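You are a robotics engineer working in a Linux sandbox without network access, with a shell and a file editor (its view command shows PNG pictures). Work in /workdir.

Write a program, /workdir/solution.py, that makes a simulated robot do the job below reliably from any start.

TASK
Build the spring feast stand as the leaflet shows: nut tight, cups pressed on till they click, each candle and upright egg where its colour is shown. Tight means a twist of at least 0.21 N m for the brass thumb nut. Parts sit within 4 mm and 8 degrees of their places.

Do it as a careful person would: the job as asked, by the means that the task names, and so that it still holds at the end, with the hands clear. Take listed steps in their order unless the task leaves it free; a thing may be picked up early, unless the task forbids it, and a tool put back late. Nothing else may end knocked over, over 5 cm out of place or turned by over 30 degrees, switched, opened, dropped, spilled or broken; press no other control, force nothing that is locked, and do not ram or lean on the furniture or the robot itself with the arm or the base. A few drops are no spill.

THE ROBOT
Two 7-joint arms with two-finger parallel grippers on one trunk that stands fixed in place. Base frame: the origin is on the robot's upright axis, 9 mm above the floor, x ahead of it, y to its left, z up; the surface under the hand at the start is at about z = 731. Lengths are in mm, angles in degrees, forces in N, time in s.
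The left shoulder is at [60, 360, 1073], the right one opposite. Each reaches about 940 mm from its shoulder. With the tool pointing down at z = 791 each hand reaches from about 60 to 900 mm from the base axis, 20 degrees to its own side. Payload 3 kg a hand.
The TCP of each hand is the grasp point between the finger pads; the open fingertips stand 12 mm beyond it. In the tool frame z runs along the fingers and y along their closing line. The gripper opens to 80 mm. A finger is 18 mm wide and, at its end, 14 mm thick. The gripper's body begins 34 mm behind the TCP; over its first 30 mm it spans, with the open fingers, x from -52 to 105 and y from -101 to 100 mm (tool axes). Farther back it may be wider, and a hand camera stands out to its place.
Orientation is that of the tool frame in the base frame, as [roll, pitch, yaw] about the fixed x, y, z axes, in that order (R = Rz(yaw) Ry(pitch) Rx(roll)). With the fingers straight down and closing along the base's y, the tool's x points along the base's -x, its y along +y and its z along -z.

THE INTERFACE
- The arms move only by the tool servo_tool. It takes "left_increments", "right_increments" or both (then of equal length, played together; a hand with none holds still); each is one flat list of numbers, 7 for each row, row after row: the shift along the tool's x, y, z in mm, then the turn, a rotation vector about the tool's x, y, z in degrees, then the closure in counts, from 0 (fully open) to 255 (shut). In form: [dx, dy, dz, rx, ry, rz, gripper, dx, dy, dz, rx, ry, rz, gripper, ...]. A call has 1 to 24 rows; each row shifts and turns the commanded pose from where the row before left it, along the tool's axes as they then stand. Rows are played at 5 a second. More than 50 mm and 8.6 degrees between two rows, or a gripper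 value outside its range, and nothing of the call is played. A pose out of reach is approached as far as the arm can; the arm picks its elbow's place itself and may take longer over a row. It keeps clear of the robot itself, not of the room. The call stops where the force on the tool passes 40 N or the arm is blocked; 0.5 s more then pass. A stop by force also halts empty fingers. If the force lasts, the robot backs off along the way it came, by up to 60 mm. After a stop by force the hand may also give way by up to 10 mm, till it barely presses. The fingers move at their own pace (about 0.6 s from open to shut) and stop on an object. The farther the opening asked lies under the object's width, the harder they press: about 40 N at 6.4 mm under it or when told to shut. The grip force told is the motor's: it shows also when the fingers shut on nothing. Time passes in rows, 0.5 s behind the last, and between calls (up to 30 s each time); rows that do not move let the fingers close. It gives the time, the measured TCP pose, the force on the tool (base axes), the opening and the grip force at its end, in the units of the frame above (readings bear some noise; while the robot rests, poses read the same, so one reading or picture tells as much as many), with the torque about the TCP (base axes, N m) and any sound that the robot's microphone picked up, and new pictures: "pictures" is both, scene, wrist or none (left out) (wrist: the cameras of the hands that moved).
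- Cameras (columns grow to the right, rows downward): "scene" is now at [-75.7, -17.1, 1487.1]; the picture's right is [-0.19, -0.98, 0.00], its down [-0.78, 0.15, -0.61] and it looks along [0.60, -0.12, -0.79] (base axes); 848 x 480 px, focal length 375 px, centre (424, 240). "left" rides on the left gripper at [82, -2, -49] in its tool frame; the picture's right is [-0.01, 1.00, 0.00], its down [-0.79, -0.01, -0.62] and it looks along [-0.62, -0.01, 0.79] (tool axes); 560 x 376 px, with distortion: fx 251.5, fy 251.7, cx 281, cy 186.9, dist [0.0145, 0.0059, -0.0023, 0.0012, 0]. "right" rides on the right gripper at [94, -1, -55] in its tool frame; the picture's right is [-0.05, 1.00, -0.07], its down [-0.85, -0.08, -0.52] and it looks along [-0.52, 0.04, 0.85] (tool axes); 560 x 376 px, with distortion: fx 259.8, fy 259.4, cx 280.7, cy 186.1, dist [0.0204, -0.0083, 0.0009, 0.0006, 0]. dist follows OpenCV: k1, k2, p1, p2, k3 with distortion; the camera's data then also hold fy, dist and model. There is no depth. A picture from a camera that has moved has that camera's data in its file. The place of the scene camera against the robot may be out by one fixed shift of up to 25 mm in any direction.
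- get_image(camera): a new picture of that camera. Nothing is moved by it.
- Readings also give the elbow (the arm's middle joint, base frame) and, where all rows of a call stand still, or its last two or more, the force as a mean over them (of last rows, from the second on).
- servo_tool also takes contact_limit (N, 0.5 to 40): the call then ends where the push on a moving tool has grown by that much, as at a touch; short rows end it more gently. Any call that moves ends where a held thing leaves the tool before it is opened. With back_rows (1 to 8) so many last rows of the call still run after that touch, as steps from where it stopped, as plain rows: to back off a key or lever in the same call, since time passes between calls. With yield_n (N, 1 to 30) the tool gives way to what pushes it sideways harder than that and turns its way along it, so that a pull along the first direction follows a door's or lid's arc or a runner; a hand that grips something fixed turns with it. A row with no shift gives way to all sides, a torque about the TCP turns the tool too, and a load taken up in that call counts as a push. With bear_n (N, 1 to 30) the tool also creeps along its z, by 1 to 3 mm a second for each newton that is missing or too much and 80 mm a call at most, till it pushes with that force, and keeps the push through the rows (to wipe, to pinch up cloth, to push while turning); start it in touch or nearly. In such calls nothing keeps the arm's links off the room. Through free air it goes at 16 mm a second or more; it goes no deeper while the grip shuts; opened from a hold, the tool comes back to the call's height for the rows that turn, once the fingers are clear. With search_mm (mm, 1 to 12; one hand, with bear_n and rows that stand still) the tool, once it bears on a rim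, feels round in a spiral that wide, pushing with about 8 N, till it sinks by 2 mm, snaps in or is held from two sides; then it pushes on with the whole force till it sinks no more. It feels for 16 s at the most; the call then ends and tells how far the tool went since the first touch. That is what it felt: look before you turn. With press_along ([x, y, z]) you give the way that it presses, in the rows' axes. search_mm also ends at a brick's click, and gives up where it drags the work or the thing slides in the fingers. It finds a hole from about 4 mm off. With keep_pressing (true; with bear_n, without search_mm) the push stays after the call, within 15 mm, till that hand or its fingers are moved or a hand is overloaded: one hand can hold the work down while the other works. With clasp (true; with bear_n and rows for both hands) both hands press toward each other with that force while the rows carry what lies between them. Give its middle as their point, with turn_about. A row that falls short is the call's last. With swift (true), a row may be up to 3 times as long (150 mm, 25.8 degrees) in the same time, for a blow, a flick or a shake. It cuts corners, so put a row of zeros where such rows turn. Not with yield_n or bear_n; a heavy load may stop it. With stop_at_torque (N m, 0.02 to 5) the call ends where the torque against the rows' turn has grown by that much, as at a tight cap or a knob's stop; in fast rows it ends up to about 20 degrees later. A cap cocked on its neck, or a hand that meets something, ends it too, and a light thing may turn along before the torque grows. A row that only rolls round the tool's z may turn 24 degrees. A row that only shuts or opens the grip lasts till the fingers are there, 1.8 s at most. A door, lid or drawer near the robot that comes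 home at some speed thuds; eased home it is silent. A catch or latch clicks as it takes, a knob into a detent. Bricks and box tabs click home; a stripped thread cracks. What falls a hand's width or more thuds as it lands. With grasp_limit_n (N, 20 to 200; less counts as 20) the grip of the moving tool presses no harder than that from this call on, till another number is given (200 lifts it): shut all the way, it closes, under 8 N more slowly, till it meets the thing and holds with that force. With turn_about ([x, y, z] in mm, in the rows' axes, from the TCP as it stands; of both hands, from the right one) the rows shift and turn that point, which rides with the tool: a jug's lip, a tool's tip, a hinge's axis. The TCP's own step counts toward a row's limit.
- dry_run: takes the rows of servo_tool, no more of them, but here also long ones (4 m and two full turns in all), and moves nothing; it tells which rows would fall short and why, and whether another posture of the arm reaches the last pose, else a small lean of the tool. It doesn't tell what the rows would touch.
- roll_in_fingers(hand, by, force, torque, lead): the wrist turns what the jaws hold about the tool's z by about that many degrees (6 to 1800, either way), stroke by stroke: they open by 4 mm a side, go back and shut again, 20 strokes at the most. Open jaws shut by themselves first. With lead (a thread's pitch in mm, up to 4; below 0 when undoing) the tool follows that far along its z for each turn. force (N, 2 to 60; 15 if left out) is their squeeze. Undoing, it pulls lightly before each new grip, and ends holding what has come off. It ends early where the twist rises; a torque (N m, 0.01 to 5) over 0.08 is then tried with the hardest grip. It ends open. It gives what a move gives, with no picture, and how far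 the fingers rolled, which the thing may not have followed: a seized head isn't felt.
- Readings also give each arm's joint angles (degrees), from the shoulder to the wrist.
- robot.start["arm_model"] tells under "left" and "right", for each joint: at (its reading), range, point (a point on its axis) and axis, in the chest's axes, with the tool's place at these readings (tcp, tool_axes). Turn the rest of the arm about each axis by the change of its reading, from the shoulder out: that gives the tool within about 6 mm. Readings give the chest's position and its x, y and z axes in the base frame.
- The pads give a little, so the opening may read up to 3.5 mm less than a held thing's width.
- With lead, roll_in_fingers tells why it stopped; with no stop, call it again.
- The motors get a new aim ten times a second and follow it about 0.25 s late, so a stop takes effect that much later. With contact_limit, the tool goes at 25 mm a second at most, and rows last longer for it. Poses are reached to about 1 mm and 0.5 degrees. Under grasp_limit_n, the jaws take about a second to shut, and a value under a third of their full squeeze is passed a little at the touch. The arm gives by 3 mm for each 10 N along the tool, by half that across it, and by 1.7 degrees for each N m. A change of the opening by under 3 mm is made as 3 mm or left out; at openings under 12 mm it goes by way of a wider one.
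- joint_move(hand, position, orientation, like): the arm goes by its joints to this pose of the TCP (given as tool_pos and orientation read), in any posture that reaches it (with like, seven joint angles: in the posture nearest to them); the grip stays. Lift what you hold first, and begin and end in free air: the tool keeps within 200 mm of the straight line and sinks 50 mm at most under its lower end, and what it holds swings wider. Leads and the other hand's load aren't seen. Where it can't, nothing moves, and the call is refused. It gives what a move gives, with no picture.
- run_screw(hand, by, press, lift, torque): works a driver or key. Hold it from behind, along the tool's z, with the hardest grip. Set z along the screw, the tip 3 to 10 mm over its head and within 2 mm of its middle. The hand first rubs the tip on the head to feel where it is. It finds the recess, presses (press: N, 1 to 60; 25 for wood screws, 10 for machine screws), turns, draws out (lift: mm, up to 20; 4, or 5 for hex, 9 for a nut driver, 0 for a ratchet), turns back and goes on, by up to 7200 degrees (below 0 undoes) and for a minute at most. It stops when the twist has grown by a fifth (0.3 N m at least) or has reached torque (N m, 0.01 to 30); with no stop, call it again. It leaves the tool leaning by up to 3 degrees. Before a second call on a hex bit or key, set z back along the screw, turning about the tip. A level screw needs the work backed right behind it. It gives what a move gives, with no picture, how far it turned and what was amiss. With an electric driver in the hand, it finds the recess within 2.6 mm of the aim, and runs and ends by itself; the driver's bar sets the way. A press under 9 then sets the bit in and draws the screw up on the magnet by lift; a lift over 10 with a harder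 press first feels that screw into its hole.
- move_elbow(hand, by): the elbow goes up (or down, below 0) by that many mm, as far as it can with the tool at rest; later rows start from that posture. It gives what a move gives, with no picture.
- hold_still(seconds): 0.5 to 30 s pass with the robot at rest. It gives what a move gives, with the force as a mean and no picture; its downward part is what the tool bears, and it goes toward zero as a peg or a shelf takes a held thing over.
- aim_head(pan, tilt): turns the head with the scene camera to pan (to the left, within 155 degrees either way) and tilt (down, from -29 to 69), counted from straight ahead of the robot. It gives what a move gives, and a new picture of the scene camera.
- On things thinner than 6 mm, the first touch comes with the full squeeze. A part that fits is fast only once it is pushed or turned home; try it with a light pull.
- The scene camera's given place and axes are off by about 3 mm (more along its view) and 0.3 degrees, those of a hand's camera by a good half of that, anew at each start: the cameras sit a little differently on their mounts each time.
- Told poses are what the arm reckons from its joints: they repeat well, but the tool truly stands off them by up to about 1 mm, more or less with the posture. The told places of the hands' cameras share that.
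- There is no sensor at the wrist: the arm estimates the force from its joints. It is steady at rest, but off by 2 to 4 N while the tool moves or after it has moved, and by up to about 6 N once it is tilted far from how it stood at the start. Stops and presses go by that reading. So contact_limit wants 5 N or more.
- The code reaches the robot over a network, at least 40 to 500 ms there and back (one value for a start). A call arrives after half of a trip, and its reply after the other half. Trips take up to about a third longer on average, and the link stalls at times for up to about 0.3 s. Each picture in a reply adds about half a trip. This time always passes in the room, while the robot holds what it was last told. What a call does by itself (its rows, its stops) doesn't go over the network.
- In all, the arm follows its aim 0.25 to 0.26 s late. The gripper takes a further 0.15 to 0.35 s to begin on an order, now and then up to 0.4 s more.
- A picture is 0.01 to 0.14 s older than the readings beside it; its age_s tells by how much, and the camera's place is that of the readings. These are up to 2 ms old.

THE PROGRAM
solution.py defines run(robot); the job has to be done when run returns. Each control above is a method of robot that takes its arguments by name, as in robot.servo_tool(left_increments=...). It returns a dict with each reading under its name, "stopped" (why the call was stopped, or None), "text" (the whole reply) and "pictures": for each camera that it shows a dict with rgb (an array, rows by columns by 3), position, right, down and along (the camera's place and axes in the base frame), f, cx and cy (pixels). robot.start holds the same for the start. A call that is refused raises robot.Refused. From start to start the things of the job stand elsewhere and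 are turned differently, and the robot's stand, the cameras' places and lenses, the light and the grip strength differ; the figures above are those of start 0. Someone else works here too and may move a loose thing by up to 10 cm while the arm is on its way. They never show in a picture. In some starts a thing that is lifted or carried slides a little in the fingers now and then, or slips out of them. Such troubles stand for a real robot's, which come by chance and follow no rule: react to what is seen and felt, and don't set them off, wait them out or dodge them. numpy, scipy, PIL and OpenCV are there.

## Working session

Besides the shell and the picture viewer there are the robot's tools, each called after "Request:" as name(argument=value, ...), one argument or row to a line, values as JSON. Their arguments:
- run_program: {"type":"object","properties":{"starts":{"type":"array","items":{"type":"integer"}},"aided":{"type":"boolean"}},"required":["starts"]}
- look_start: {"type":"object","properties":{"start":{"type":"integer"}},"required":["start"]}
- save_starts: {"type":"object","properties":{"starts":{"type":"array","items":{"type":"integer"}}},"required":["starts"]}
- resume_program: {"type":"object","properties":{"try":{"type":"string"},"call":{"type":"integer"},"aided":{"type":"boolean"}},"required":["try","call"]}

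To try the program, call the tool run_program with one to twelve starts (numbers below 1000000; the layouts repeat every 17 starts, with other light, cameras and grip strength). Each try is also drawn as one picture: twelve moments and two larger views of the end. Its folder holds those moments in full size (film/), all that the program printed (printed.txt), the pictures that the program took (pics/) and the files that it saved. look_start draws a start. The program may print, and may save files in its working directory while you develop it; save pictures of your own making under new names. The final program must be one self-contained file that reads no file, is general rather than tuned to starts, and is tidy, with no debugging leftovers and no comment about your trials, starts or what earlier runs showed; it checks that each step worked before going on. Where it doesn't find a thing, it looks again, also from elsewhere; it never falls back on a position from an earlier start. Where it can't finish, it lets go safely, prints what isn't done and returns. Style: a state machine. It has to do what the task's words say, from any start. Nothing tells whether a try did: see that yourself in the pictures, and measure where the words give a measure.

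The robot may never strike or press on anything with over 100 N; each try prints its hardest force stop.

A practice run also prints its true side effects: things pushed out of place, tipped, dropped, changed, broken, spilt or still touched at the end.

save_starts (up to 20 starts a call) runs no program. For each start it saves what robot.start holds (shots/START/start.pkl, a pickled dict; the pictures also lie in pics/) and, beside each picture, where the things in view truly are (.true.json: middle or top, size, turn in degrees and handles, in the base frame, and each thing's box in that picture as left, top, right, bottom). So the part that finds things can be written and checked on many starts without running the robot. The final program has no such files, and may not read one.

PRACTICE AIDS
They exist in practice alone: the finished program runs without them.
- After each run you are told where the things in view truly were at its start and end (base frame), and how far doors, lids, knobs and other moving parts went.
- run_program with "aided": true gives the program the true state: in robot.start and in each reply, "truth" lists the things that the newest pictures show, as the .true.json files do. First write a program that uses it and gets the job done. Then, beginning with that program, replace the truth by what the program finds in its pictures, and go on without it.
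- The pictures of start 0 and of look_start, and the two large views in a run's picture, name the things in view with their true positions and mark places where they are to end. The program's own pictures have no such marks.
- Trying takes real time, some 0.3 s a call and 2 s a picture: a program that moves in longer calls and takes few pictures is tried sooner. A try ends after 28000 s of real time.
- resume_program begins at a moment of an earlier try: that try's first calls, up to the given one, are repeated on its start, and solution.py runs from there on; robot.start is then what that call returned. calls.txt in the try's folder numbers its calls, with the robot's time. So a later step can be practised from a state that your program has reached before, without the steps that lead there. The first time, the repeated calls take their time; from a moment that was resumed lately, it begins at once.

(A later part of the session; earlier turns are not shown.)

```bash
cd /workdir && cat src/f_plan.py dev/hook.py dev/lib.py dev/mont.py
```

```text
# ---------------------------------------------------------------- planning

# Boxes in the tool's frame, each by two opposite corners: palm, body, both cameras, bracket and wrist.
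HAND_BODY = [[(-22, -103, -60), (22, 103, -33)], [(-33, -104, -108), (33, 104, -52)],
             [(-55, -19, -90), (-30, 19, -45)], [(62, -30, -100), (114, 30, -40)],
             [(30, -27, -115), (90, 27, -60)], [(-92, -65, -290), (55, 65, -115)]]
FINGER = [[(-9, 0, -7), (9, 14.5, 12)], [(-10.5, 5, -17), (10.5, 21, -7)], [(-10.5, 8, -34), (10.5, 27, -17)]]
CORNERS = vec(*itertools.product((-1, 1), repeat=3))
CARRY_HEIGHT = 112.0  # over the table: clear of any loose part, wherever it stands
WALL_GAP = 25.0  # walls may stand this close beyond the table's sides and back
LINK_RADIUS = 65.0


def hand_boxes(opening, load=None):
    """The middles and half sizes of boxes round the hand and these points of its load."""
    fingers = [(vec(*box) + opening / 2 * Y) * (1, side, 1) for box in FINGER for side in (-1, 1)]
    boxes = vec(*HAND_BODY, *fingers, *([] if load is None else [(load.min(0), load.max(0))]))
    return boxes.mean(1), np.abs(boxes[:, 1] - boxes[:, 0]) / 2


def box_distance(points, boxes):
    beyond = np.abs(points[:, None] - boxes[0]) - boxes[1]
    return (norm(np.maximum(beyond, 0), axis=2) + np.minimum(beyond.max(2), 0)).min(1)


def box_corners(boxes):
    return (boxes[0][:, None] + boxes[1][:, None] * CORNERS).reshape(-1, 3)


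def spin_of(R):
    """How far a tool is turned about the vertical, from DOWN."""
    upright = turn(swing(R[:, 2], -Z)) @ R
    return wrap(heading(upright[:, 1]) - 90)


def glide(a, b, long_way, bow):
    """Rows from a to b that turn about the vertical, on a line bowed forward by that much."""
    spins = spin_of(a.R), spin_of(b.R)
    by = wrap(spins[1] - spins[0])
    by -= long_way * math.copysign(360, by)
    lean = turn_vector((turn(Z, by) @ a.R).T @ b.R)
    n = math.ceil(max((norm(b.p - a.p) + np.pi * bow) / ROW_SHIFT, (abs(by) + norm(lean)) / ROW_TURN, 1))
    return [Pose(a.p + (b.p - a.p) * t + bow * math.sin(np.pi * t) * X, turn(Z, by * t) @ a.R @ turn(lean, t))
            for t in np.arange(1, n + 1) / n]


@dataclass
class Pinch:
    """A place to take a part by. The frame's y is the closing line, and its z points to the hand."""
    frame: Pose
    width: float
    backs: tuple  # how far the TCP may stay behind the frame's origin
    cost: float = 0.0
    makeshift: bool = False  # only good for moving the part to a better spot


PINCHES = {
    "egg": [Pinch(Pose(EGG_WAIST * Z), 2 * EGG_RADIUS, (4,)),
            Pinch(Pose(EGG_HEIGHT / 2 * Z, turn(X, 90)), EGG_HEIGHT, (4,), 20, True)],
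    "hub": [Pinch(Pose(13 * Z), 2 * HUB_HALF, (4, 7))],
    "arm": [*(Pinch(level(vec(6, 0, 5.5), flip), ARM_THICKNESS, (7.5, 10)) for flip in (180, 0)),
            *(Pinch(level(vec(ARM_REACH, 0, 10.7), spin), 17.4, (7.5,), 10, True) for spin in range(0, 360, 30))],
    "dish": [Pinch(Pose(vec(0, side * 43.6, 22.5), turn(X, -side * 12.5)), 4, (7,)) for side in (1, -1)],
    "nut": [Pinch(Pose(8.5 * Z), 2 * NUT_RADIUS, (6, 9))],
    "cup": [Pinch(Pose(21 * Z), 2 * CUP_RADIUS, (4, 7))],
    "pot": [Pinch(Pose(62 * Z), 2 * POT_RADIUS, (4,)), Pinch(Pose(68 * Z), 2 * POT_RADIUS, (4,), 8),
            Pinch(Pose(28 * Z), 54.5, (7,), 10, True), Pinch(Pose(11 * Z), 53.5, (7,), 20, True)],
    "candle": [Pinch(Pose(64 * Z), 2 * CANDLE_RADIUS, (4, 7))],
}
SYMMETRY = {"hub": 90, "arm": 360}  # the other parts are round
LEANS = (0, 12, 24, 35, 43, 50, 58, 66)
WIDE_SPARE, NARROW_SPARE = 18.0, 10.0  # by how much the open fingers are wider than the part


def same_poses(kind, pose):
    """The poses in which the part looks as it does in this one."""
    first = heading(pose.R[2]) if kind not in SYMMETRY else 0
    return [pose @ level(ORIGIN, first + spin) for spin in range(0, 360, SYMMETRY.get(kind, 10))]


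@dataclass
class Grasp:
    cost: float
    tool: Pose  # in the part's frame
    width: float


def grasps(kind, scale, makeshift):
    """The grasps of a part, cheapest first."""
    leans = {by: abs(wrap(by, 90)) for by in range(0, 140, 15)} if makeshift else {by: by for by in LEANS}
    found = []
    for pinch in PINCHES[kind]:
        for (rank, back), lean in itertools.product(enumerate(pinch.backs), {side * by for by in leans for side in (1, -1)}):
            if makeshift or not pinch.makeshift:
                tool = Pose(scale * pinch.frame.p, pinch.frame.R @ turn(Y, lean) @ DOWN) @ Pose(-back * Z)
                slant = leans[abs(lean)]
                found.append(Grasp(pinch.cost + 0.7 * slant + 6 * bool(slant) + 8 * rank, tool, scale * pinch.width))
    return sorted(found, key=lambda grasp: grasp.cost)


@dataclass
class Place:
    """Where a part may be put: in a seat of the stand, or else on the table."""
    pose: Pose
    seat: object = None
    cost: float = 0.0


@dataclass
class Option:
    """A pose of the tool in which it takes a part, or lets go of it at a place."""
    cost: float
    tool: Pose
    width: float
    spare: float
    place: Place = None


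class Planner:
    """Finds poses and paths for one hand that keep clear of the scene as it is now."""

    CELL = 40.0

    def __init__(self, scene, hand, ignore=(), variety=0):
        self.scene, self.hand, self.things = scene, hand, scene.things(*ignore)
        self.variety, self.random = variety, np.random.default_rng(variety)
        clouds = [pose(shape.cloud) for shape, pose in self.things] + [scene.fittings]
        self.points = np.vstack(clouds)
        self.owner = np.repeat(np.arange(len(clouds)), [len(cloud) for cloud in clouds])
        cells, index = np.unique(np.round(self.points / self.CELL), axis=0, return_inverse=True)
        self.cells, self.cell_of = cells * self.CELL, index.ravel()
        self.boxes = hand_boxes(hand.width, hand.hold(hand.load.shape.vertices) if hand.load else None)

    def jitter(self):
        """A random cost, so that a step that failed is next tried in another way."""
        return 8 * min(self.variety, 4) * self.random.random()

    def gaps(self, tool, boxes, reach):
        """The distances from the boxes to each thing, to the fittings, and to the table or a wall."""
        near = (box_distance(tool.local(self.cells), boxes) < reach + 0.87 * self.CELL)[self.cell_of]
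        gaps = np.full(len(self.things) + 2, float(reach))
        np.minimum.at(gaps, self.owner[near], box_distance(tool.local(self.points[near]), boxes))
        corners = tool(box_corners(boxes))
        gaps[-1] = min(corners[:, 2].min() - self.scene.z, self.scene.room(corners, 1000).min() + WALL_GAP)
        return gaps

    def crowding(self, tool, boxes):
        """A cost that grows as things come near the hand; infinite where it would touch."""
        *things, fittings, room = self.gaps(tool, boxes, 12)
        if min(*things, room) < 0.4:
            return math.inf
        return 40 * np.sum(ramp(vec(*things), 12, 0) ** 2) + 30 * ramp(fittings, 2, -3)

    def strain(self, tool):
        """A cost for a wrist that is turned far, or lies very near to the shoulder or far from it."""
        way = tool(-210 * Z) - self.hand.linkage.points[0]
        return (abs(wrap(spin_of(tool.R) - 0.6 * heading(way))) / 20
                + 30 * ramp(norm(way), 330, 230) + 30 * ramp(norm(way), 720, 820))

    def eased(self, tool):
        """The pose, leant so that the wrist keeps its distance from the shoulder."""
        way = tool(-210 * Z) - self.hand.linkage.points[0]
        return tool.turned(turn(unit(np.cross(Z, way)), 40 * ramp(norm(way), 325, 190)), tool.p)

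    def follow(self, joints, poses):
        """The joints after these poses, or None where the arm can't go or would hit something."""
        for pose in poses[::-2][::-1]:
            joints = self.hand.linkage.solve(joints, pose)
            if joints is None:
                return None
            balls = self.hand.linkage.forearm(joints)
            gap = min(norm(balls[:, None] - self.cells, axis=2).min() - 10, balls[:, 2].min() - self.scene.z,
                      self.scene.room(balls, 1000).min() + WALL_GAP)
            if gap < LINK_RADIUS:
                return None
        return joints

    def route(self, goal, then=(), boxes=None):
        """Rows up, over everything and down to the goal, from where the arm can go on to the further poses."""
        start, boxes = self.hand.aim, boxes or self.boxes
        onward = [p for a, b in zip([goal, *then], then) for p in between(a, b, ROW_SHIFT, ROW_TURN)]
        corners = box_corners(boxes)
        for bow, long_way in ((0, False), (0, True), (130, False), (130, True)):
            across = [start, *glide(start, goal, long_way, bow)]
            floor = max(self.scene.z + CARRY_HEIGHT - (corners @ pose.R[2]).min() for pose in across)
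            for height in floor + np.arange(0, 280, 25):
                raised = [self.eased(pose.shifted(max(height - pose.p[2], 0) * Z)) for pose in across]
                if all(self.gaps(pose, boxes, 24).min() >= 24 for pose in raised):
                    break
            up, down = (between(a, b, 30, ROW_TURN) for a, b in ((start, raised[0]), (raised[-1], goal)))
            rows = up + raised[1:] + down
            if (self.follow(self.hand.joints, rows + onward) is not None
                    and all(self.gaps(pose, boxes, 2).min() > 1 for pose in rows[len(up):])):
                return rows
        return None

    def viewpoint(self, points, screens, earlier, R=None, distance=150):
        """Rows to a pose that shows the points past the screens, from another side than the earlier views."""
        hand, middle, options = self.hand, points.mean(0), []
        turns = [turn(Z, spin) @ turn(Y, lean) @ DOWN for spin in range(-120, 121, 30) for lean in (0, 25, -20)]
        for tool_R in turns if R is None else [R, *turns]:
            effort = norm(turn_vector(tool_R.T @ (hand.pose.R if R is None else R))) / (25 if R is None else 4)
            for offset in itertools.product((-45, 0, 45), (-55, 0, 55), (60, 85, 110, 140, 180, 230, 290)):
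                tool = Pose(middle - tool_R @ offset, tool_R)
                sight = middle - tool(hand.mount.p)
                apart = min((angle(sight, middle - view.pose.p) for view in earlier), default=90)
                glare = ramp(angle(sight, -Z), 25, 10)
                options.append((effort + self.strain(tool) + abs(norm(sight) - distance) / 6 + max(35 - apart, 0)
                                + 10 * glare + max(angle(sight, -Z) - 45, 0) / 3 + 2 * (offset[1] == 0)
                                + norm(tool.p - hand.pose.p) / 150 + self.jitter(), tool))
        best, corners = (math.inf, None), box_corners(self.boxes)
        for cost, tool in sorted(options, key=lambda option: option[0]):
            if cost >= best[0] - 3:
                break
            if tool(corners)[:, 2].min() > self.scene.z + CARRY_HEIGHT and self.gaps(tool, self.boxes, 16).min() >= 16:
                cost += 60 * (1 - hand.view(hand.lens, tool).sees(points, screens).mean())
                rows = cost < best[0] - 3 and self.route(tool)
                if rows:
                    best = cost, rows
        return best[1]

    def best_option(self, places, grasp, spares, limit=math.inf):
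        """The best of the places at which the hand can get to a part in this grasp, or None."""
        options = []
        for spare in spares:
            boxes = hand_boxes(grasp.width + spare)
            for place in places:
                tool = place.pose @ grasp.tool
                if tool.R[2, 2] < -0.3 and abs(tool.R[2, 1]) < 0.52:
                    cost = place.cost + self.strain(tool) + 30 * abs(tool.R[2, 1]) + spares[0] - spare + self.jitter()
                    if cost < limit:
                        options.append(Option(cost + self.crowding(tool, boxes), tool, grasp.width, spare, place))
        failed = []
        for option in sorted(options, key=lambda option: option.cost):
            tool = option.tool
            if option.cost >= limit or len(failed) > 6:
                break
            if all(norm(turn_vector(tool.R.T @ other.R)) + norm(tool.p - other.p) / 2 > 25 for other in failed):
                if self.route(tool @ Pose(-40 * Z), [tool, tool.shifted(40 * Z)], hand_boxes(grasp.width + option.spare)):
                    return option
                failed.append(tool)
        return None

    def transfer(self, thing, places):
        """The best way to take the thing so that it can go to one of the places, or None."""
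        best, limit = None, math.inf
        sources = [Place(pose) for pose in same_poses(thing.kind, thing.pose)]
        for grasp in grasps(thing.kind, self.scene.scale, makeshift=places[0].seat is None):
            if grasp.cost + 8 > limit:
                break
            if box_distance(grasp.tool.local(thing.shape.cloud), hand_boxes(grasp.width + 3)).min() < 0.3:
                continue
            take = self.best_option(sources, grasp, (WIDE_SPARE, NARROW_SPARE), limit - grasp.cost)
            put = take and self.best_option(places, grasp, (NARROW_SPARE,), 2 * (limit - grasp.cost - take.cost))
            if put:
                limit = grasp.cost + take.cost + put.cost / 2
                best = replace(take, cost=limit, place=put.place)
        return best

    def free_places(self, thing):
        """Places on the bare table, in easy reach, for the thing as it rests now."""
        scene, shoulder = self.scene, self.hand.linkage.points[0]
        spots = scene.table(np.mgrid[-200:400:20.0, -620:621:20.0, 0:1].reshape(3, -1).T)
        gaps = [cKDTree(self.points[mask, :2]).query(spots[:, :2])[0]
                for mask in (self.owner < len(self.things), self.owner == len(self.things))]
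        room = np.min([gaps[0], 2 * gaps[1], scene.room(spots)], axis=0)
        costs = np.maximum(150 - room, 0) + np.abs(norm(flat(spots - shoulder), axis=1) - 480) / 5
        lengthwise = thing.pose.R[:, 0 if thing.kind in SYMMETRY else 2]
        foot = flat(thing.centre) + thing.pose(thing.shape.vertices)[:, 2].min() * Z
        places = []
        for rank in range(2):
            spot = spots[costs.argmin()]
            costs[norm(spots - spot, axis=1) < 90] = math.inf
            places += [Place(thing.pose.turned(turn(Z, yaw - heading(lengthwise)), foot).shifted(spot - foot),
                             cost=20 * rank + abs(yaw) / 2) for yaw in range(-180, 180, 30)]
        return places




# ================= dev instrumentation
import pickle, time, traceback, builtins
np.set_printoptions(precision=1,suppress=True,linewidth=200)
_LOG=open('log.txt','w'); _N=[0]; _T0=time.time(); _TR={}; _PICS=[]
def log(*a): builtins.print(*a,file=_LOG,flush=True)
def print(*a): log('!!',*a); builtins.print(str(a[0])[:150])
def P_(p): return '(%.1f %.1f %.1f)'%tuple(p)
class _Robot:
    def __init__(s,r): s.r=r; s.start=r.start; s.Refused=r.Refused
    def __getattr__(s,name):
        def f(**k):
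            _N[0]+=1; r=getattr(s.r,name)(**k); h=k.get('hand') or k.get('camera') or ('left' if 'left_increments' in k else 'right')
            if name=='get_image':
                log('   #%d pic'%_N[0]); r['pictures'][h]['n']=_N[0]; _TR['now']=r.get('truth') or []
            elif name!='dry_run':
                ex={a[:25]:str(b)[:50] for a,b in r.items() if 'allow' not in a and not a.startswith(('left_','right_','chest','head','stopped in')) and a not in('text','pictures','truth','time_s') and b is not None}
                log('   #%d'%_N[0],h[0],name[:5],len(k.get(h+'_increments',()))//7,*[f'{a[:6]}={b}' for a,b in k.items() if 'incre' not in a and a not in('hand','turn_about')],P_(r[h+'_tool_pos']),'F(%.0f %.0f %.0f)'%tuple(r[h+'_wrist_force']),'M',r[h+'_moment'][2],'w',r[h+'_gripper_width'],'j3 %.0f j7 %.0f'%(r[h+'_joint angles'][2],r[h+'_joint angles'][6]),ex or '')
            return r
        return f
_vi=View.__init__
def _vinit(s,picture,*a,**k): _vi(s,picture,*a,**k); s.n=picture.get('n')
View.__init__=_vinit
View.__getstate__=lambda s:{**{k:v for k,v in s.__dict__.items() if k not in('raw','rgb','hsv','covered','darkness')},'maps':{}}
Shape.__getstate__=lambda s:{k:v for k,v in s.__dict__.items() if k not in('cloud',)}
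Solid.__getstate__=lambda s:{k:v for k,v in s.__dict__.items() if k not in('hull','planes')}
Hand.__getstate__=Builder.__getstate__=lambda s:{k:v for k,v in s.__dict__.items() if k not in('robot','readings','lens')}
class _Pk(pickle.Pickler):
    def persistent_id(s,o): return o.__name__ if isinstance(o,type) and globals().get(o.__name__) is o and o.__module__==Pose.__module__ else None
class _Un(pickle.Unpickler):
    def persistent_load(s,n): return globals()[n]
_fs=fit_shape; _FITS=[]; _QUIET=[0]
def fit_shape(shape,pose,views,others=(),*a,**k):
    f=_fs(shape,pose,views,others,*a,**k)
    if not _QUIET[0]:
        F=k.get('frame') or Pose(); _FITS.append((shape,pose,[__import__('copy').copy(v) for v in views],[tuple(o) for o in others],a,k,f))
        for v in _FITS[-1][2]: v.in_front=list(v.in_front)
        log('  fit%d r%.0f'%(len(_FITS)-1,shape.radius),[v.n for v in views],'d',P_((f.pose.p-pose.p)@F.R),'rot',P_(turn_vector(f.pose.R@pose.R.T)@F.R),'sup %.2f len %.0f'%(f.support,f.length))
    return f
def _quiet(cls,name):
    o=getattr(cls,name)
    def f(*a,**k):
        _QUIET[0]+=1
        try: return o(*a,**k)
        finally: _QUIET[0]-=1
    setattr(cls,name,f)
for _n in('__init__','detect','review'): _quiet(Scene,_n)
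def _true(t):
    m=[x for x in _TR.get('now',()) if t.kind in x['name'].replace('candle arm','arm').replace('candle cup','cup') and (t.colour or '') in x['name']]
    if not m: return ''
    x=min(m,key=lambda x:norm(x['centre']-t.centre)); return 'err'+P_(t.centre-x['centre'])+' truetilt %d dyaw %.0f'%(x['tilt'],wrap(t.pose.yaw-x['yaw'],SYMMETRY.get(t.kind,1)))
def _wrap(name):
    o=getattr(Builder,name)
    def f(s):
        if name in('choose','align','locate','recover','inspect','press','tighten'):
            with open(f'state{_N[0]:04d}_{name}.pkl','wb') as fh: _Pk(fh).dump(s)
        if globals().get('STOP') and STOP(s,name): return State.END
        log(name.upper(),s.seat or '','#%d t%.0f'%(_N[0],time.time()-_T0)); r=o(s)
        if name in('locate','align','verify'): t=s.thing; log('  =',t,P_(t.centre),'tilt %.1f q %.2f'%(t.pose.tilt,t.quality),_true(t),'| cost %.0f lean %.0f spin %.0f'%(s.option.cost,180-s.option.tool.tilt,spin_of(s.option.tool.R)) if s.option else '')
        if name=='read_leaflet': log('  stand',P_(s.scene.stand.pose.p),'yaw %.1f scale %.4f'%(s.scene.stand.pose.yaw,s.scene.scale),[x.colour for x in s.seats if x.colour],len(s.scene.loose))
        return r
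    setattr(Builder,name,f)
for _s in State:
    if _s is not State.END: _wrap(_s.name.lower())
def run(robot):
    R=_Robot(robot)
    try:
        if globals().get('RESUME'):
            import re,json,glob,os
            B=_Un(open(RESUME,'rb')).load(); B.robot=R; rd=dict(robot.start); d=os.path.dirname(RESUME); n,name=re.search(r'state(\d+)_(\w+)\.pkl',RESUME).groups(); _N[0]=int(n)
            for h in B.hands:
                f=sorted(glob.glob('/workdir/runs/*_'+d.split('_')[-1]+f'/pics/000_{h.name}.png'))[0]; h.lens=json.load(open(f[:-4]+'.json')); h.lens['rgb']=cv2.imread(f); h.robot=R; h.readings=rd
            B.run(State[name.upper()])
        else: Builder(R).run()
    except Exception: log(traceback.format_exc()); builtins.print(traceback.format_exc()[-500:])
    finally:
        with open('fits.pkl','wb') as fh: _Pk(fh).dump(_FITS)
"""exec all of src/ into this namespace + offline helpers"""
import glob, json, pickle, sys, time, os
for _f in sorted(glob.glob('/workdir/src/*.py')): exec(compile(open(_f).read(),_f,'exec'))
np.set_printoptions(precision=2,suppress=True,linewidth=200)
def picture(f):
    d=json.load(open(f[:-4]+'.json')); d['rgb']=cv2.imread(f)[...,::-1].copy(); return d
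def loadview(f,gain=Tone()):
    d=picture(f); return View(d,camera_pose(d),gain)
def overlay(view,things,others=(),size=300,full=False):
    """crop around things with expected edges drawn (green found / red not); flipped upright"""
    uv=np.vstack([view.project(p(s.vertices)) for s,p in things]).clip(0,view.size)
    c=(uv.min(0)+uv.max(0))/2; h=max((uv.max(0)-uv.min(0)).max()*0.65,15)
    W=H=size
    if full: c=view.size/2; h=c[0]; H=int(size*view.size[1]/view.size[0])
    k=size/(2*h); M=np.array([[-k,0,W/2+k*c[0]],[0,-k,H/2+k*c[1]]])
    im=cv2.warpAffine(np.clip(view.raw*np.float32(view.tone.gain),0,255).astype(np.uint8)[...,::-1],M,(W,H),flags=cv2.INTER_CUBIC)
    for s,p in things:
        P,n,col=expected_edges(view,s,p,[o for o in others if tuple(o)[1] is not p])
        if not len(P): continue
        u=view.project(P); off,cl=find_edges(view,u,n,col,2)
        for q,o,c_ in zip(u@M[:,:2].T+M[:,2],off,cl):
            x,y=int(round(q[0])),int(round(q[1]))
            if 0<=x<W and 0<=y<H: im[y:y+1+(k>3),x:x+1+(k>3)]=(0,255,0) if abs(o)<1 and c_>0.3 else (255,0,255)
    return im
def sheet(ims,cols,f='v/a.png'):
    h=max(i.shape[0] for i in ims); w=max(i.shape[1] for i in ims)
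    M=np.zeros((-(-len(ims)//cols)*h,cols*w,3),np.uint8)
    for k,i in enumerate(ims): M[k//cols*h:k//cols*h+i.shape[0],k%cols*w:k%cols*w+i.shape[1]]=i
    cv2.imwrite(f,M)
def label(im,t):
    cv2.putText(im,t,(3,12),0,0.42,(0,0,0),3); cv2.putText(im,t,(3,12),0,0.42,(255,255,255),1); return im
def survey(n):
    """hands, [(hand,view)], truth for a stored survey"""
    f=sorted(glob.glob(f'/workdir/runs/*_start{n}/survey.pkl'))
    if f: st,pics,truth=pickle.load(open(f[-1],'rb'))
    else:
        st=pickle.load(open(f'/workdir/shots/{n}/start.pkl','rb')); truth=pickle.load(open(f'/workdir/runs/004_start{n}/truth.pkl','rb'))
        pics=[(h,picture(g)) for h in('left','right') for g in sorted(glob.glob(f'/workdir/runs/004_start{n}/pics/*{h}.png'))[1:]]
    H={h:Hand(h,None,st) for h in('left','right')}
    for h in H.values(): h.calibrate([p for k,p in pics if k==h.name]); h.tone=measure_tone([h.view(p) for k,p in pics if k==h.name])
    return H,[H[k].view(p) for k,p in pics],truth
import sys, cv2, numpy as np, glob
# usage: mont.py out cols scale flip files...
out,cols,sc,flip=sys.argv[1],int(sys.argv[2]),float(sys.argv[3]),sys.argv[4]
ims=[]
for f in sys.argv[5:]:
    crop=None
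    if ':' in f: f,c=f.split(':'); crop=[int(x) for x in c.split(',')]
    im=cv2.imread(f)
    if crop: im=im[crop[1]:crop[3],crop[0]:crop[2]]
    if flip=='1': im=im[::-1,::-1]
    im=cv2.resize(im,None,fx=sc,fy=sc,interpolation=cv2.INTER_CUBIC if sc>1 else cv2.INTER_AREA)
    cv2.putText(im,f.split('/')[-1][:-4],(3,12),0,0.45,(255,0,255),1)
    ims.append(im)
h=max(i.shape[0] for i in ims); w=max(i.shape[1] for i in ims)
rows=(len(ims)+cols-1)//cols
M=np.zeros((rows*h,cols*w,3),np.uint8)
for k,i in enumerate(ims): M[k//cols*h:k//cols*h+i.shape[0],k%cols*w:k%cols*w+i.shape[1]]=i
cv2.imwrite(out,M)
```

```bash
cd /workdir && cat src/g_job.py
```

```text
# ---------------------------------------------------------------- the job

# For each kind of part: the squeeze (N), how far above its seat it can first touch, and how far short it may stop.
SQUEEZE = {"egg": 35, "hub": 40, "arm": 40, "dish": 40, "nut": 40, "cup": 40, "pot": 20, "candle": 30}
LEAD_IN = {"egg": 14, "hub": 48, "arm": 19, "dish": 28, "nut": 14, "cup": 8, "pot": 15, "candle": 21}
SHORT = {"egg": 3, "hub": 3, "arm": 3.5, "dish": 3, "nut": 9.5, "cup": 6, "pot": 4, "candle": 5}
TOUCH, GUARD = 6.5, 9.0  # N, at which a move ends when seating a part, and when reaching for one
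NUT_PRESS, NUT_TORQUE, NUT_PITCH = 12.0, 0.5, 1.4
CUP_PRESS, CUP_PULL = 28.0, 4.0
PECKS = [(0, 0), (1.1, 0), (-1.1, 0), (0, 1), (0, -1), (2.2, 0), (-2.2, 0), (1.1, 1), (-1.1, -1), (1.1, -1), (-1.1, 1)]
SURVEY_HEIGHT = 1090.0
SURVEY = [(430, 370, 12), (430, 110, 15), (400, 110, 40), (450, 370, 38)]  # x, y to the hand's side, camera pitch
MOST_TROUBLES = 8  # for one seat


@dataclass(eq=False)
class Seat:
    """Where a part belongs, as a pose on the stand or on the part that fills the parent seat."""
    kind: str
    colour: str
    offset: Pose
    parent: "Seat" = None
    thing: Thing = None
    done: bool = False

    def __str__(self):
        return f"{self.colour} {self.kind}" if self.colour else self.kind

    def pose(self, stand):
        return (self.parent.thing.pose if self.parent else stand.pose) @ self.offset

    def ideal(self, stand):
        return (self.parent.ideal(stand) if self.parent else stand.pose) @ self.offset


def leaflet_steps(scale, egg_colours, candle_colours):
    """The seats, in the leaflet's order."""
    def seat(kind, at, R=np.eye(3), colour=None, parent=None):
        return Seat(kind, colour, Pose(scale * at, R), parent)

    top = (FLANGE_TOP + HUB_HEIGHT) * Z
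    eggs = [seat("egg", at + EGG_SEAT * Z, colour=colour) for at, colour in zip(RING_PLACES, egg_colours)]
    arms = [seat("arm", top + SOCKET_CIRCLE * R[:, 0], R) for R in QUARTERS]
    cups = [seat("cup", vec(ARM_REACH, 0, DISC_TOP), parent=arm) for arm in arms]
    candles = [seat("candle", CUP_FLOOR * Z, colour=colour, parent=cup) for cup, colour in zip(cups, candle_colours)]
    return [*eggs, seat("hub", FLANGE_TOP * Z), *arms, seat("dish", top), seat("nut", top + DISH_FLOOR * Z),
            *cups, seat("pot", top + DISH_FLOOR * Z), *candles]


class State(Enum):
    SURVEY = auto()
    READ_LEAFLET = auto()
    CHOOSE = auto()
    SEARCH = auto()
    LOCATE = auto()
    PICK = auto()
    SET_ASIDE = auto()
    ALIGN = auto()
    INSERT = auto()
    TIGHTEN = auto()
    PRESS = auto()
    RELEASE = auto()
    VERIFY = auto()
    INSPECT = auto()
    RECOVER = auto()
    FINISH = auto()
    END = auto()


class Builder:
    """The state machine. Each state is the method of its name, and returns the next state."""

    def __init__(self, robot):
        readings = dict(robot.start)
        self.robot, self.hands = robot, [Hand(name, robot, readings) for name in ("left", "right")]
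        self.hand, self.scene, self.seats, self.troubles = self.hands[0], None, [], 0
        self.seat = self.thing = self.option = None
        self.views = []

    def run(self, state=State.SURVEY):
        while state is not State.END:
            try:
                state = getattr(self, state.name.lower())()
            except (Trouble, self.robot.Refused) as trouble:
                print(f"{state.name.lower()} ({self.seat or 'start'}): {trouble}")
                self.troubles += 1
                state = State.RECOVER if self.troubles <= MOST_TROUBLES else State.FINISH
                if self.troubles > MOST_TROUBLES + 3:
                    state = State.END
        missing = [str(seat) for seat in self.seats if not seat.done] if self.seats else ["everything"]
        print("Not done: " + ", ".join(missing) if missing else "The feast stand is built.")

    # ---- moving and looking

    def planner(self, *ignore, hand=None):
        return Planner(self.scene, hand or self.hand, ignore, self.troubles)

    def travel(self, rows, hand=None):
        hand = hand or self.hand
        if not rows:
            raise Trouble("no free way for the hand")
        reply = hand.play(rows)
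        if reply["stopped"] or norm(hand.pose.p - rows[-1].p) > 8:
            raise Trouble(reply["stopped"] or "the hand fell short of its goal")

    def home(self, hand):
        y = np.clip(self.scene.stand.pose.p[1] + 460 * hand.side, -520, 520)
        return Pose([450, y, self.scene.z + 330], DOWN)

    def park(self, hand):
        if norm(hand.pose.p - self.home(hand).p) > 30:
            self.travel(self.planner(hand=hand).route(self.home(hand)), hand)
            hand.lift_elbow()

    def use(self, hand):
        self.hand = hand
        self.park(next(other for other in self.hands if other is not hand))

    def hand_for(self, point):
        """The hand on the point's side of the table."""
        return self.hands[int(point[1] < 0.7 * self.scene.stand.pose.p[1])]

    def observe(self, points, own=(), count=2, **options):
        """Views of the points from several sides."""
        views = []
        for _ in range(count):
            self.travel(self.planner().viewpoint(points, self.scene.things(*own), views, **options))
            views.append(self.hand.look())
        return views

    def approach(self, option, back):
        """Brings the tool to this offset from the option's pose."""
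        planner = self.planner()
        self.travel(planner.route(option.tool.shifted(back), [option.tool, option.tool.shifted(40 * Z)]))

    def creep(self, goal, limit):
        """Goes slowly to the goal, or till a touch. Gives the distance that is left."""
        self.hand.play(between(self.hand.aim, goal, 2.5, 2.0), contact_limit=limit)
        return norm(self.hand.pose.p - goal.p)

    def ease_off(self, rest_force):
        """Lifts the tool till it no longer presses."""
        for _ in range(3):
            push = self.hand.force[2] - rest_force[2]
            if push > 3:
                self.hand.move(self.hand.aim.shifted(0.35 * (push - 1) * Z), pace=0.1)

    def track_stand(self, views):
        """Follows the stand, which is light and may have been shifted."""
        scene, stand = self.scene, self.scene.stand
        others = scene.things(stand)
        for reaches in ((8, 5, 3, 2), (40, 25, 15, 8, 5, 3, 2)):
            fit = fit_shape(stand.shape, stand.pose, views, others, (5, 5, 0.03, 0.001, 0.001, 3), reaches)
            if fit.support > 0.35:
                return scene.move_stand(fit.pose)
        raise Trouble("the stand is not where it was")

    def let_go(self):
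        """Opens the fingers and draws them back off the part."""
        hand, thing = self.hand, self.hand.load
        hand.load = None
        hand.grip(self.option.width + NARROW_SPARE)
        hand.move(hand.aim @ Pose(-40 * Z), pace=0.15)
        return thing

    # ---- states

    def survey(self):
        height = max(SURVEY_HEIGHT, *(hand.pose.p[2] for hand in self.hands))
        for hand in self.hands:
            hand.move(Pose([*hand.pose.p[:2], height], DOWN), pace=0.7)
        for hand in sorted(self.hands, key=lambda hand: -hand.side * hand.pose.p[1]):
            hand.move(Pose([450, 370 * hand.side, height], DOWN), pace=0.7)
        views = []
        for hand in self.hands:
            pictures = []
            for x, y, pitch in SURVEY:
                lean = angle(hand.mount.R[:, 2], Z) - pitch + 4 * self.troubles
                hand.move(Pose([x, y * hand.side, height], turn(Y, lean) @ DOWN))
                pictures.append(hand.picture())
            hand.calibrate(pictures)
            views += [hand.view(picture) for picture in pictures]
        scene = Scene(views)
        if scene.stand.quality < 0.4 or scene.leaflet.quality < 0.75:
            raise Trouble("the stand or the leaflet was not found")
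        scene.detect(views)
        scene.fittings = find_fittings(views, scene.table, scene.things())
        self.scene, self.views = scene, views
        return State.READ_LEAFLET

    def read_leaflet(self):
        """Reads the colours from close by, and measures the stand there."""
        scene, stand, leaflet = self.scene, self.scene.stand, self.scene.leaflet
        self.use(self.hand_for(leaflet.pose.p - 50 * Y))
        view, = self.observe(leaflet.pose(circle(PLAN_RADIUS - 6, 0, 8)), [leaflet], count=1, distance=190)
        eggs = read_colours(view, leaflet, RING_PLACES)
        candles = read_colours(view, leaflet, [(SOCKET_CIRCLE + ARM_REACH) * R[:, 0] for R in QUARTERS])
        if not (eggs and candles):
            raise Trouble("the leaflet's colours are unclear")
        views = self.observe(stand.pose(circle(100, 10, 8)), [stand], count=3, distance=270)
        fit = fit_shape(stand.shape, stand.pose, views, scene.things(stand), (5, 5, 5, 0.001, 0.001, 3), stretch=0.02)
        scene.rescale(fit.pose, fit.scale)
        self.seats, self.troubles = leaflet_steps(scene.scale, eggs, candles), 0
        return State.CHOOSE

    def places(self, seats=None):
        """The poses in which the next part may go on the stand."""
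        seats = seats or [seat for seat in self.seats if str(seat) == str(self.seat) and not seat.thing]
        places = [Place(pose, seat) for seat in seats for pose in same_poses(seat.kind, seat.pose(self.scene.stand))]
        if self.thing.kind == "egg" and self.thing.pose.tilt > 45:  # its ring holds it aslant, for a second grip
            places += [Place(place.pose.turned(turn(place.pose.R[:, 1], slant), place.pose(EGG_WAIST * Z)), place.seat, 80)
                       for place in places for slant in (-35, 35)]
        return places

    def choose(self):
        self.seat = next((seat for seat in self.seats if not seat.done), None)
        if not self.seat:
            return State.INSPECT
        wanted = sum(str(seat) == str(self.seat) and not seat.thing for seat in self.seats)
        candidates = sorted((t for t in self.scene.loose if str(t) == str(self.seat)), key=lambda t: -t.quality)[:wanted]
        if not candidates:
            return State.SEARCH
        costs = {}
        for self.thing in candidates if len(candidates) > 1 else ():
            option = self.planner(self.thing, hand=self.hand_for(self.thing.centre)).transfer(self.thing, self.places())
            costs[self.thing] = option.cost if option else math.inf
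            if costs[self.thing] < 35:
                break
        self.thing = min(costs, key=costs.get, default=candidates[0])
        return State.LOCATE

    def search(self):
        """Looks over the table from nearer by, till the wanted part shows up."""
        scene = self.scene
        spots = scene.table(vec(*itertools.product((-90, 110, 310), (-480, -240, 0, 240, 480), [20])))
        for spot in sorted(spots, key=lambda spot: norm(spot - self.hand.pose.p)):
            if not scene.leaflet.shape.contains(scene.leaflet.pose.local(spot)):
                self.use(self.hand_for(spot))
                scene.review(self.observe(circle(100, 0, 8, spot), scene.things(scene.leaflet), distance=280))
                if any(str(thing) == str(self.seat) for thing in scene.loose):
                    return State.CHOOSE
        self.troubles += 3
        raise Trouble("the part is nowhere to be seen")

    def locate(self):
        scene, last_seen = self.scene, self.thing.centre
        self.use(self.hand_for(last_seen))
        self.views = self.observe(self.thing.pose(self.thing.shape.core[:12]), [self.thing])
        scene.review(self.views)
        near = [t for t in scene.loose if str(t) == str(self.thing) and norm(t.centre - last_seen) < 30]
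        if not near:
            raise Trouble("the part is not where it was")
        self.thing = max(near, key=lambda thing: thing.quality)
        self.hand.lift_elbow()
        planner = self.planner(self.thing)
        self.option = (planner.transfer(self.thing, self.places())
                       or planner.transfer(self.thing, planner.free_places(self.thing)))
        if not self.option:
            raise Trouble("there is no room to take the part")
        return State.PICK

    def pick(self):
        scene, hand, thing, option = self.scene, self.hand, self.thing, self.option
        hand.grip(option.width + option.spare)
        axis = option.tool.R[:, 2]
        self.approach(option, -axis * (28 - option.tool.local(thing.pose(thing.shape.vertices))[:, 2].min()))
        view, others = hand.look(), scene.things(thing)
        if view.sees(thing.pose(thing.shape.core), others).mean() > 0.3:
            now = refit(thing, [view], others, slack=(3, 3, 0.1, 1, 1, 3))
            if now.quality < 0.2 or norm(now.centre - thing.centre) > 4:
                raise Trouble("the part is not where it was")
        if self.creep(option.tool, GUARD) > 3:
            raise Trouble("the hand met something on its way to the part")
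        hand.grip(0, grasp_limit_n=SQUEEZE[thing.kind])
        if not -4.5 < hand.width - option.width < 4.5 or hand.width < 1:
            raise Trouble("the fingers missed the part")
        scene.loose.remove(thing)
        hand.load, hand.hold, hand.held_width = thing, hand.pose.inverse @ thing.pose, hand.width
        hand.move(hand.aim.shifted(40 * Z), pace=0.15)
        return State.ALIGN if option.place.seat else State.SET_ASIDE

    def plan_put(self, places):
        grasp = Grasp(0.0, self.hand.hold.inverse, self.option.width)
        option = self.planner().best_option(places, grasp, (NARROW_SPARE,))
        if not option:
            raise Trouble("there is no room to put the part down")
        self.option = option

    def set_aside(self):
        hand = self.hand
        self.plan_put(self.planner().free_places(hand.load))
        self.approach(self.option, 25 * Z)
        rest_force = hand.force
        self.creep(self.option.tool.shifted(-2 * Z), TOUCH)
        self.ease_off(rest_force)
        self.scene.loose.append(self.let_go())
        return State.CHOOSE

    def align(self):
        """Brings the part over its seat, and measures both."""
        scene, hand, thing = self.scene, self.hand, self.thing
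        self.plan_put(self.places())
        seat = self.seat = self.option.place.seat
        relative = seat.pose(scene.stand).inverse @ self.option.place.pose
        mouth = seat.pose(scene.stand)(circle(8, LEAD_IN[seat.kind] if seat.kind != "arm" else 2, 6))
        views = self.observe(mouth, [scene.stand, seat.parent and seat.parent.thing], R=self.option.tool.R)
        self.check_grip()
        self.track_stand(views)
        target = self.refine_seat(seat, views) @ relative
        del views[-1].in_front[1:]
        held = refit(thing, views[-1:], (), slack=(2, 1, 0.02, 0.3, 0.5, 0.3), frame=hand.pose)
        hand.hold = hand.pose.inverse @ held.pose
        self.option = replace(self.option, tool=target @ hand.hold.inverse, place=Place(target, seat))
        return State.INSERT

    def check_grip(self):
        if self.hand.width < 0.5 * self.hand.held_width:
            raise Trouble("the part slipped out of the fingers")

    def refine_seat(self, seat, views):
        """The seat's pose, from the very part that forms it."""
        scene, stand = self.scene, self.scene.stand
        pose = seat.pose(stand)
        if seat.kind in ("egg", "pot"):
            return pose
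        if seat.kind == "cup":
            former, slack = seat.parent.thing, (0.2, 0.1, 0.1, 0.2, 1, 3)
        elif seat.kind == "candle":
            former, slack = seat.parent.thing, (4, 4, 1, 0.5, 0.5, 0.01)
        elif seat.kind == "arm":
            former, slack = next(t for t in scene.built if t.kind == "hub"), (1, 1, 0.05, 0.01, 0.01, 3)
        else:
            former, slack = scene.thing("post", None, stand.pose), (1, 1, 0.05, 0.001, 0.001, 0.1)
        others = scene.things(former, stand if former.kind == "post" else None)
        fresh = refit(former, views, others, slack=slack, frame=former.pose, reaches=(12, 6, 3, 2) if seat.parent else (4, 3, 2))
        if fresh.quality > 0.2:
            pose = fresh.pose @ former.pose.inverse @ pose
            former.pose = fresh.pose
        return pose

    def insert(self):
        hand, kind, tool = self.hand, self.seat.kind, self.option.tool
        axis = self.seat.pose(self.scene.stand).R[:, 2]
        self.approach(self.option, (LEAD_IN[kind] + 20) * axis)
        height = LEAD_IN[kind] + 5
        for dx, dy in PECKS:
            aim = tool.shifted(turn(Z, spin_of(tool.R)) @ vec(dx, dy, 0))
            hand.move(aim.shifted(height * axis), pace=0.15)
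            self.check_grip()
            self.rest_force = hand.force
            self.creep(aim.shifted(-2.5 * axis), TOUCH)
            short = (hand.pose.p - tool.p) @ axis
            if short < SHORT[kind]:
                return {"nut": State.TIGHTEN, "cup": State.PRESS}.get(kind, State.RELEASE)
            height = short + 5
            hand.move(hand.aim.shifted(5 * axis), pace=0.1)
        raise Trouble("the part does not go into its seat")

    def tighten(self):
        """Screws the nut down in strokes, pressing so that the stand doesn't turn along."""
        hand, scene = self.hand, self.scene
        seated = self.option.tool
        lowest, highest = hand.linkage.limits[6] + (25, -25)
        stops = 0
        for stroke in range(24):
            sweep = min(hand.joints[6] - lowest if hand.side > 0 else highest - hand.joints[6], 200)
            before = hand.pose
            reply = hand.twist(max(sweep, 20) if not stops else 40, bear_n=NUT_PRESS if stroke else 6, stop_at_torque=NUT_TORQUE)
            stops = stops + 1 if reply["stopped"] else 0
            self.ease_off(self.rest_force)
            self.check_grip()
            if stops == 2:
                return State.RELEASE
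            if not stops:
                hand.load = None
                hand.grip(self.option.width + NARROW_SPARE)
                back = min(highest - hand.joints[6] if hand.side > 0 else hand.joints[6] - lowest, 200)
                height = max(hand.pose.p[2], seated.p[2])
                hand.play([Pose([*seated.p[:2], height], turn(Z, spin_of(hand.pose.R) + by) @ DOWN) for by in np.linspace(0, back, 28)])
                hand.grip(0, grasp_limit_n=SQUEEZE["nut"])
                hand.load = self.thing
        raise Trouble("the nut does not get tight")

    def press(self):
        """Presses the cup along its peg, which leans outward as the arm gives, till it snaps."""
        hand, seat = self.hand, self.seat
        across = seat.ideal(self.scene.stand).R[:, 1]
        foot = [float(v) for v in hand.hold.p]
        for rock in (0, 3, 3, -9, 3):
            rows = [hand.aim @ Pose(R=turn(across @ hand.aim.R, rock * k / 12)) for k in range(1, 13)]
            reply = hand.play(rows, bear_n=CUP_PRESS, turn_about=foot)
            if "snap" in str(reply.get("heard")):
                self.ease_off(self.rest_force)
                return State.RELEASE
        self.ease_off(self.rest_force)
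        raise Trouble("the cup did not snap on")

    def release(self):
        self.ease_off(self.rest_force)
        self.seat.thing = self.let_go()
        self.scene.built.append(self.seat.thing)
        return State.VERIFY

    def verify(self):
        scene, seat, thing = self.scene, self.seat, self.seat.thing
        view = self.hand.look()
        self.track_stand([view])
        thing.pose = min(same_poses(seat.kind, seat.pose(scene.stand)), key=lambda p: norm(p.R - thing.pose.R))
        fresh = refit(thing, [view], scene.things(thing), slack=(1, 1, 0.1, 1, 1, 2), frame=thing.pose)
        thing.pose = fresh.pose
        seat.done, self.troubles = True, 0
        return State.CHOOSE

    def inspect(self):
        return State.FINISH

    def recover(self):
        hand = self.hand
        if not self.scene:
            return State.SURVEY
        if hand.load and hand.width < 0.5 * hand.held_width:
            hand.load = None
        if not hand.load:
            hand.grip(max(hand.opening, hand.width + NARROW_SPARE))
        hand.move(hand.aim.shifted(30 * Z), pace=0.2)
        if hand.load:
            return State.ALIGN
        return State.CHOOSE if self.seats else State.READ_LEAFLET

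    def finish(self):
        if self.hand.load:
            self.set_aside()
        for hand in self.hands if self.scene else ():
            self.park(hand)
        return State.END


def run(robot):
    Builder(robot).run()
```

```bash
cd /workdir && ls runs/015_start13 | tail -12; tail -3 runs/015_start13/calls.txt | cut -c1-200; tail -5 runs/015_start13/log.txt | cut -c1-200; ./mk "RESUME='/workdir/runs/015_start13/state0244_choose.pkl'"
```

```text
state0170_align.pkl
state0180_choose.pkl
state0180_locate.pkl
state0190_align.pkl
state0201_choose.pkl
state0201_locate.pkl
state0211_align.pkl
state0222_choose.pkl
state0222_locate.pkl
state0234_align.pkl
state0244_choose.pkl
state0244_locate.pkl
242 429.6 s servo_tool
243 431.4 s servo_tool
244 431.5 s get_image
  fit51 r140 [244] d (0.2 -0.2 0.0) rot (0.0 0.0 -0.3) sup 0.75 len 788
  fit52 r48 [244] d (-0.6 0.4 -0.0) rot (-0.1 1.4 0.5) sup 0.84 len 310
  = arm (544.2 -178.1 848.8) tilt 1.4 q 0.88 err(0.2 0.9 0.8) truetilt 1 dyaw -0 | cost 42 lean 0 spin -96
CHOOSE arm #244 t481
!! Not done: dish, nut, cup, cup, cup, cup, pot, blue candle, green candle, yellow candle, red candle
```

View /workdir/start0/pics/000_scene.png

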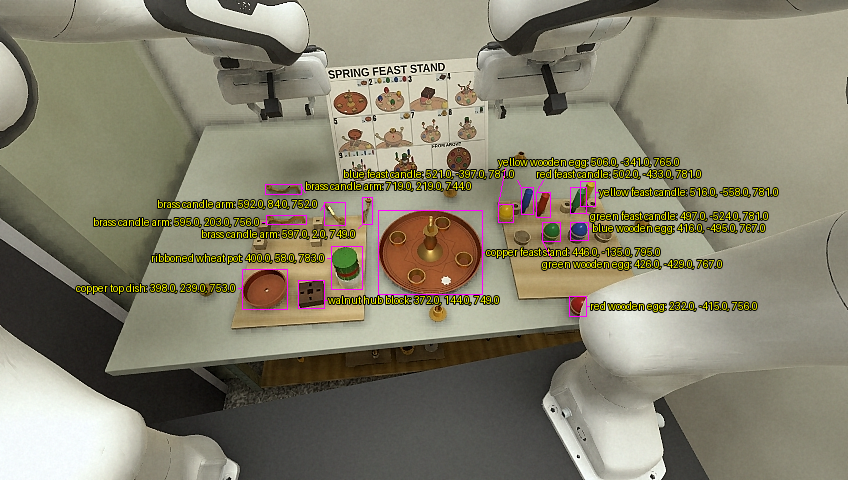

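Request:
resume_program(
  try="015_start13",
  call=244,
  aided=true,
)

```text
start 13: the simulator could not run this start; take another
```

```bash
cd /workdir; ls runs | tail -4; ls -la runs/016* 2>/dev/null | head -20
```

```text
014_start13
014_start16
015_start13
016_start13
total 29180
drwxr-xr-x  4 agent agent   4096 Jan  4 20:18 .
drwxr-xr-x 28 agent agent   4096 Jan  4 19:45 ..
drwxr-xr-x  2 agent agent  20480 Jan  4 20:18 .link
-rw-r--r--  1 agent agent  31411 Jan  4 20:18 log.txt
drwxr-xr-x  2 agent agent   4096 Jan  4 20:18 pics
-rw-r--r--  1 agent agent     52 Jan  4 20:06 printed.txt
-rw-r--r--  1 agent agent  93186 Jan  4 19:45 solution.py
-rw-r--r--  1 agent agent 603312 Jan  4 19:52 state0244_choose.pkl
-rw-r--r--  1 agent agent 603312 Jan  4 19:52 state0244_locate.pkl
-rw-r--r--  1 agent agent 610345 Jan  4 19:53 state0254_align.pkl
-rw-r--r--  1 agent agent 614226 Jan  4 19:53 state0265_choose.pkl
-rw-r--r--  1 agent agent 614226 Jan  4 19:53 state0265_locate.pkl
-rw-r--r--  1 agent agent 610303 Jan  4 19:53 state0276_align.pkl
-rw-r--r--  1 agent agent 610303 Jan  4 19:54 state0283_tighten.pkl
-rw-r--r--  1 agent agent 614232 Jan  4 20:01 state0391_choose.pkl
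-rw-r--r--  1 agent agent 614232 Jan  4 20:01 state0391_locate.pkl
-rw-r--r--  1 agent agent 630250 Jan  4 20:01 state0403_align.pkl
-rw-r--r--  1 agent agent 630250 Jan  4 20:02 state0410_press.pkl
-rw-r--r--  1 agent agent 630255 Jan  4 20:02 state0418_choose.pkl
```

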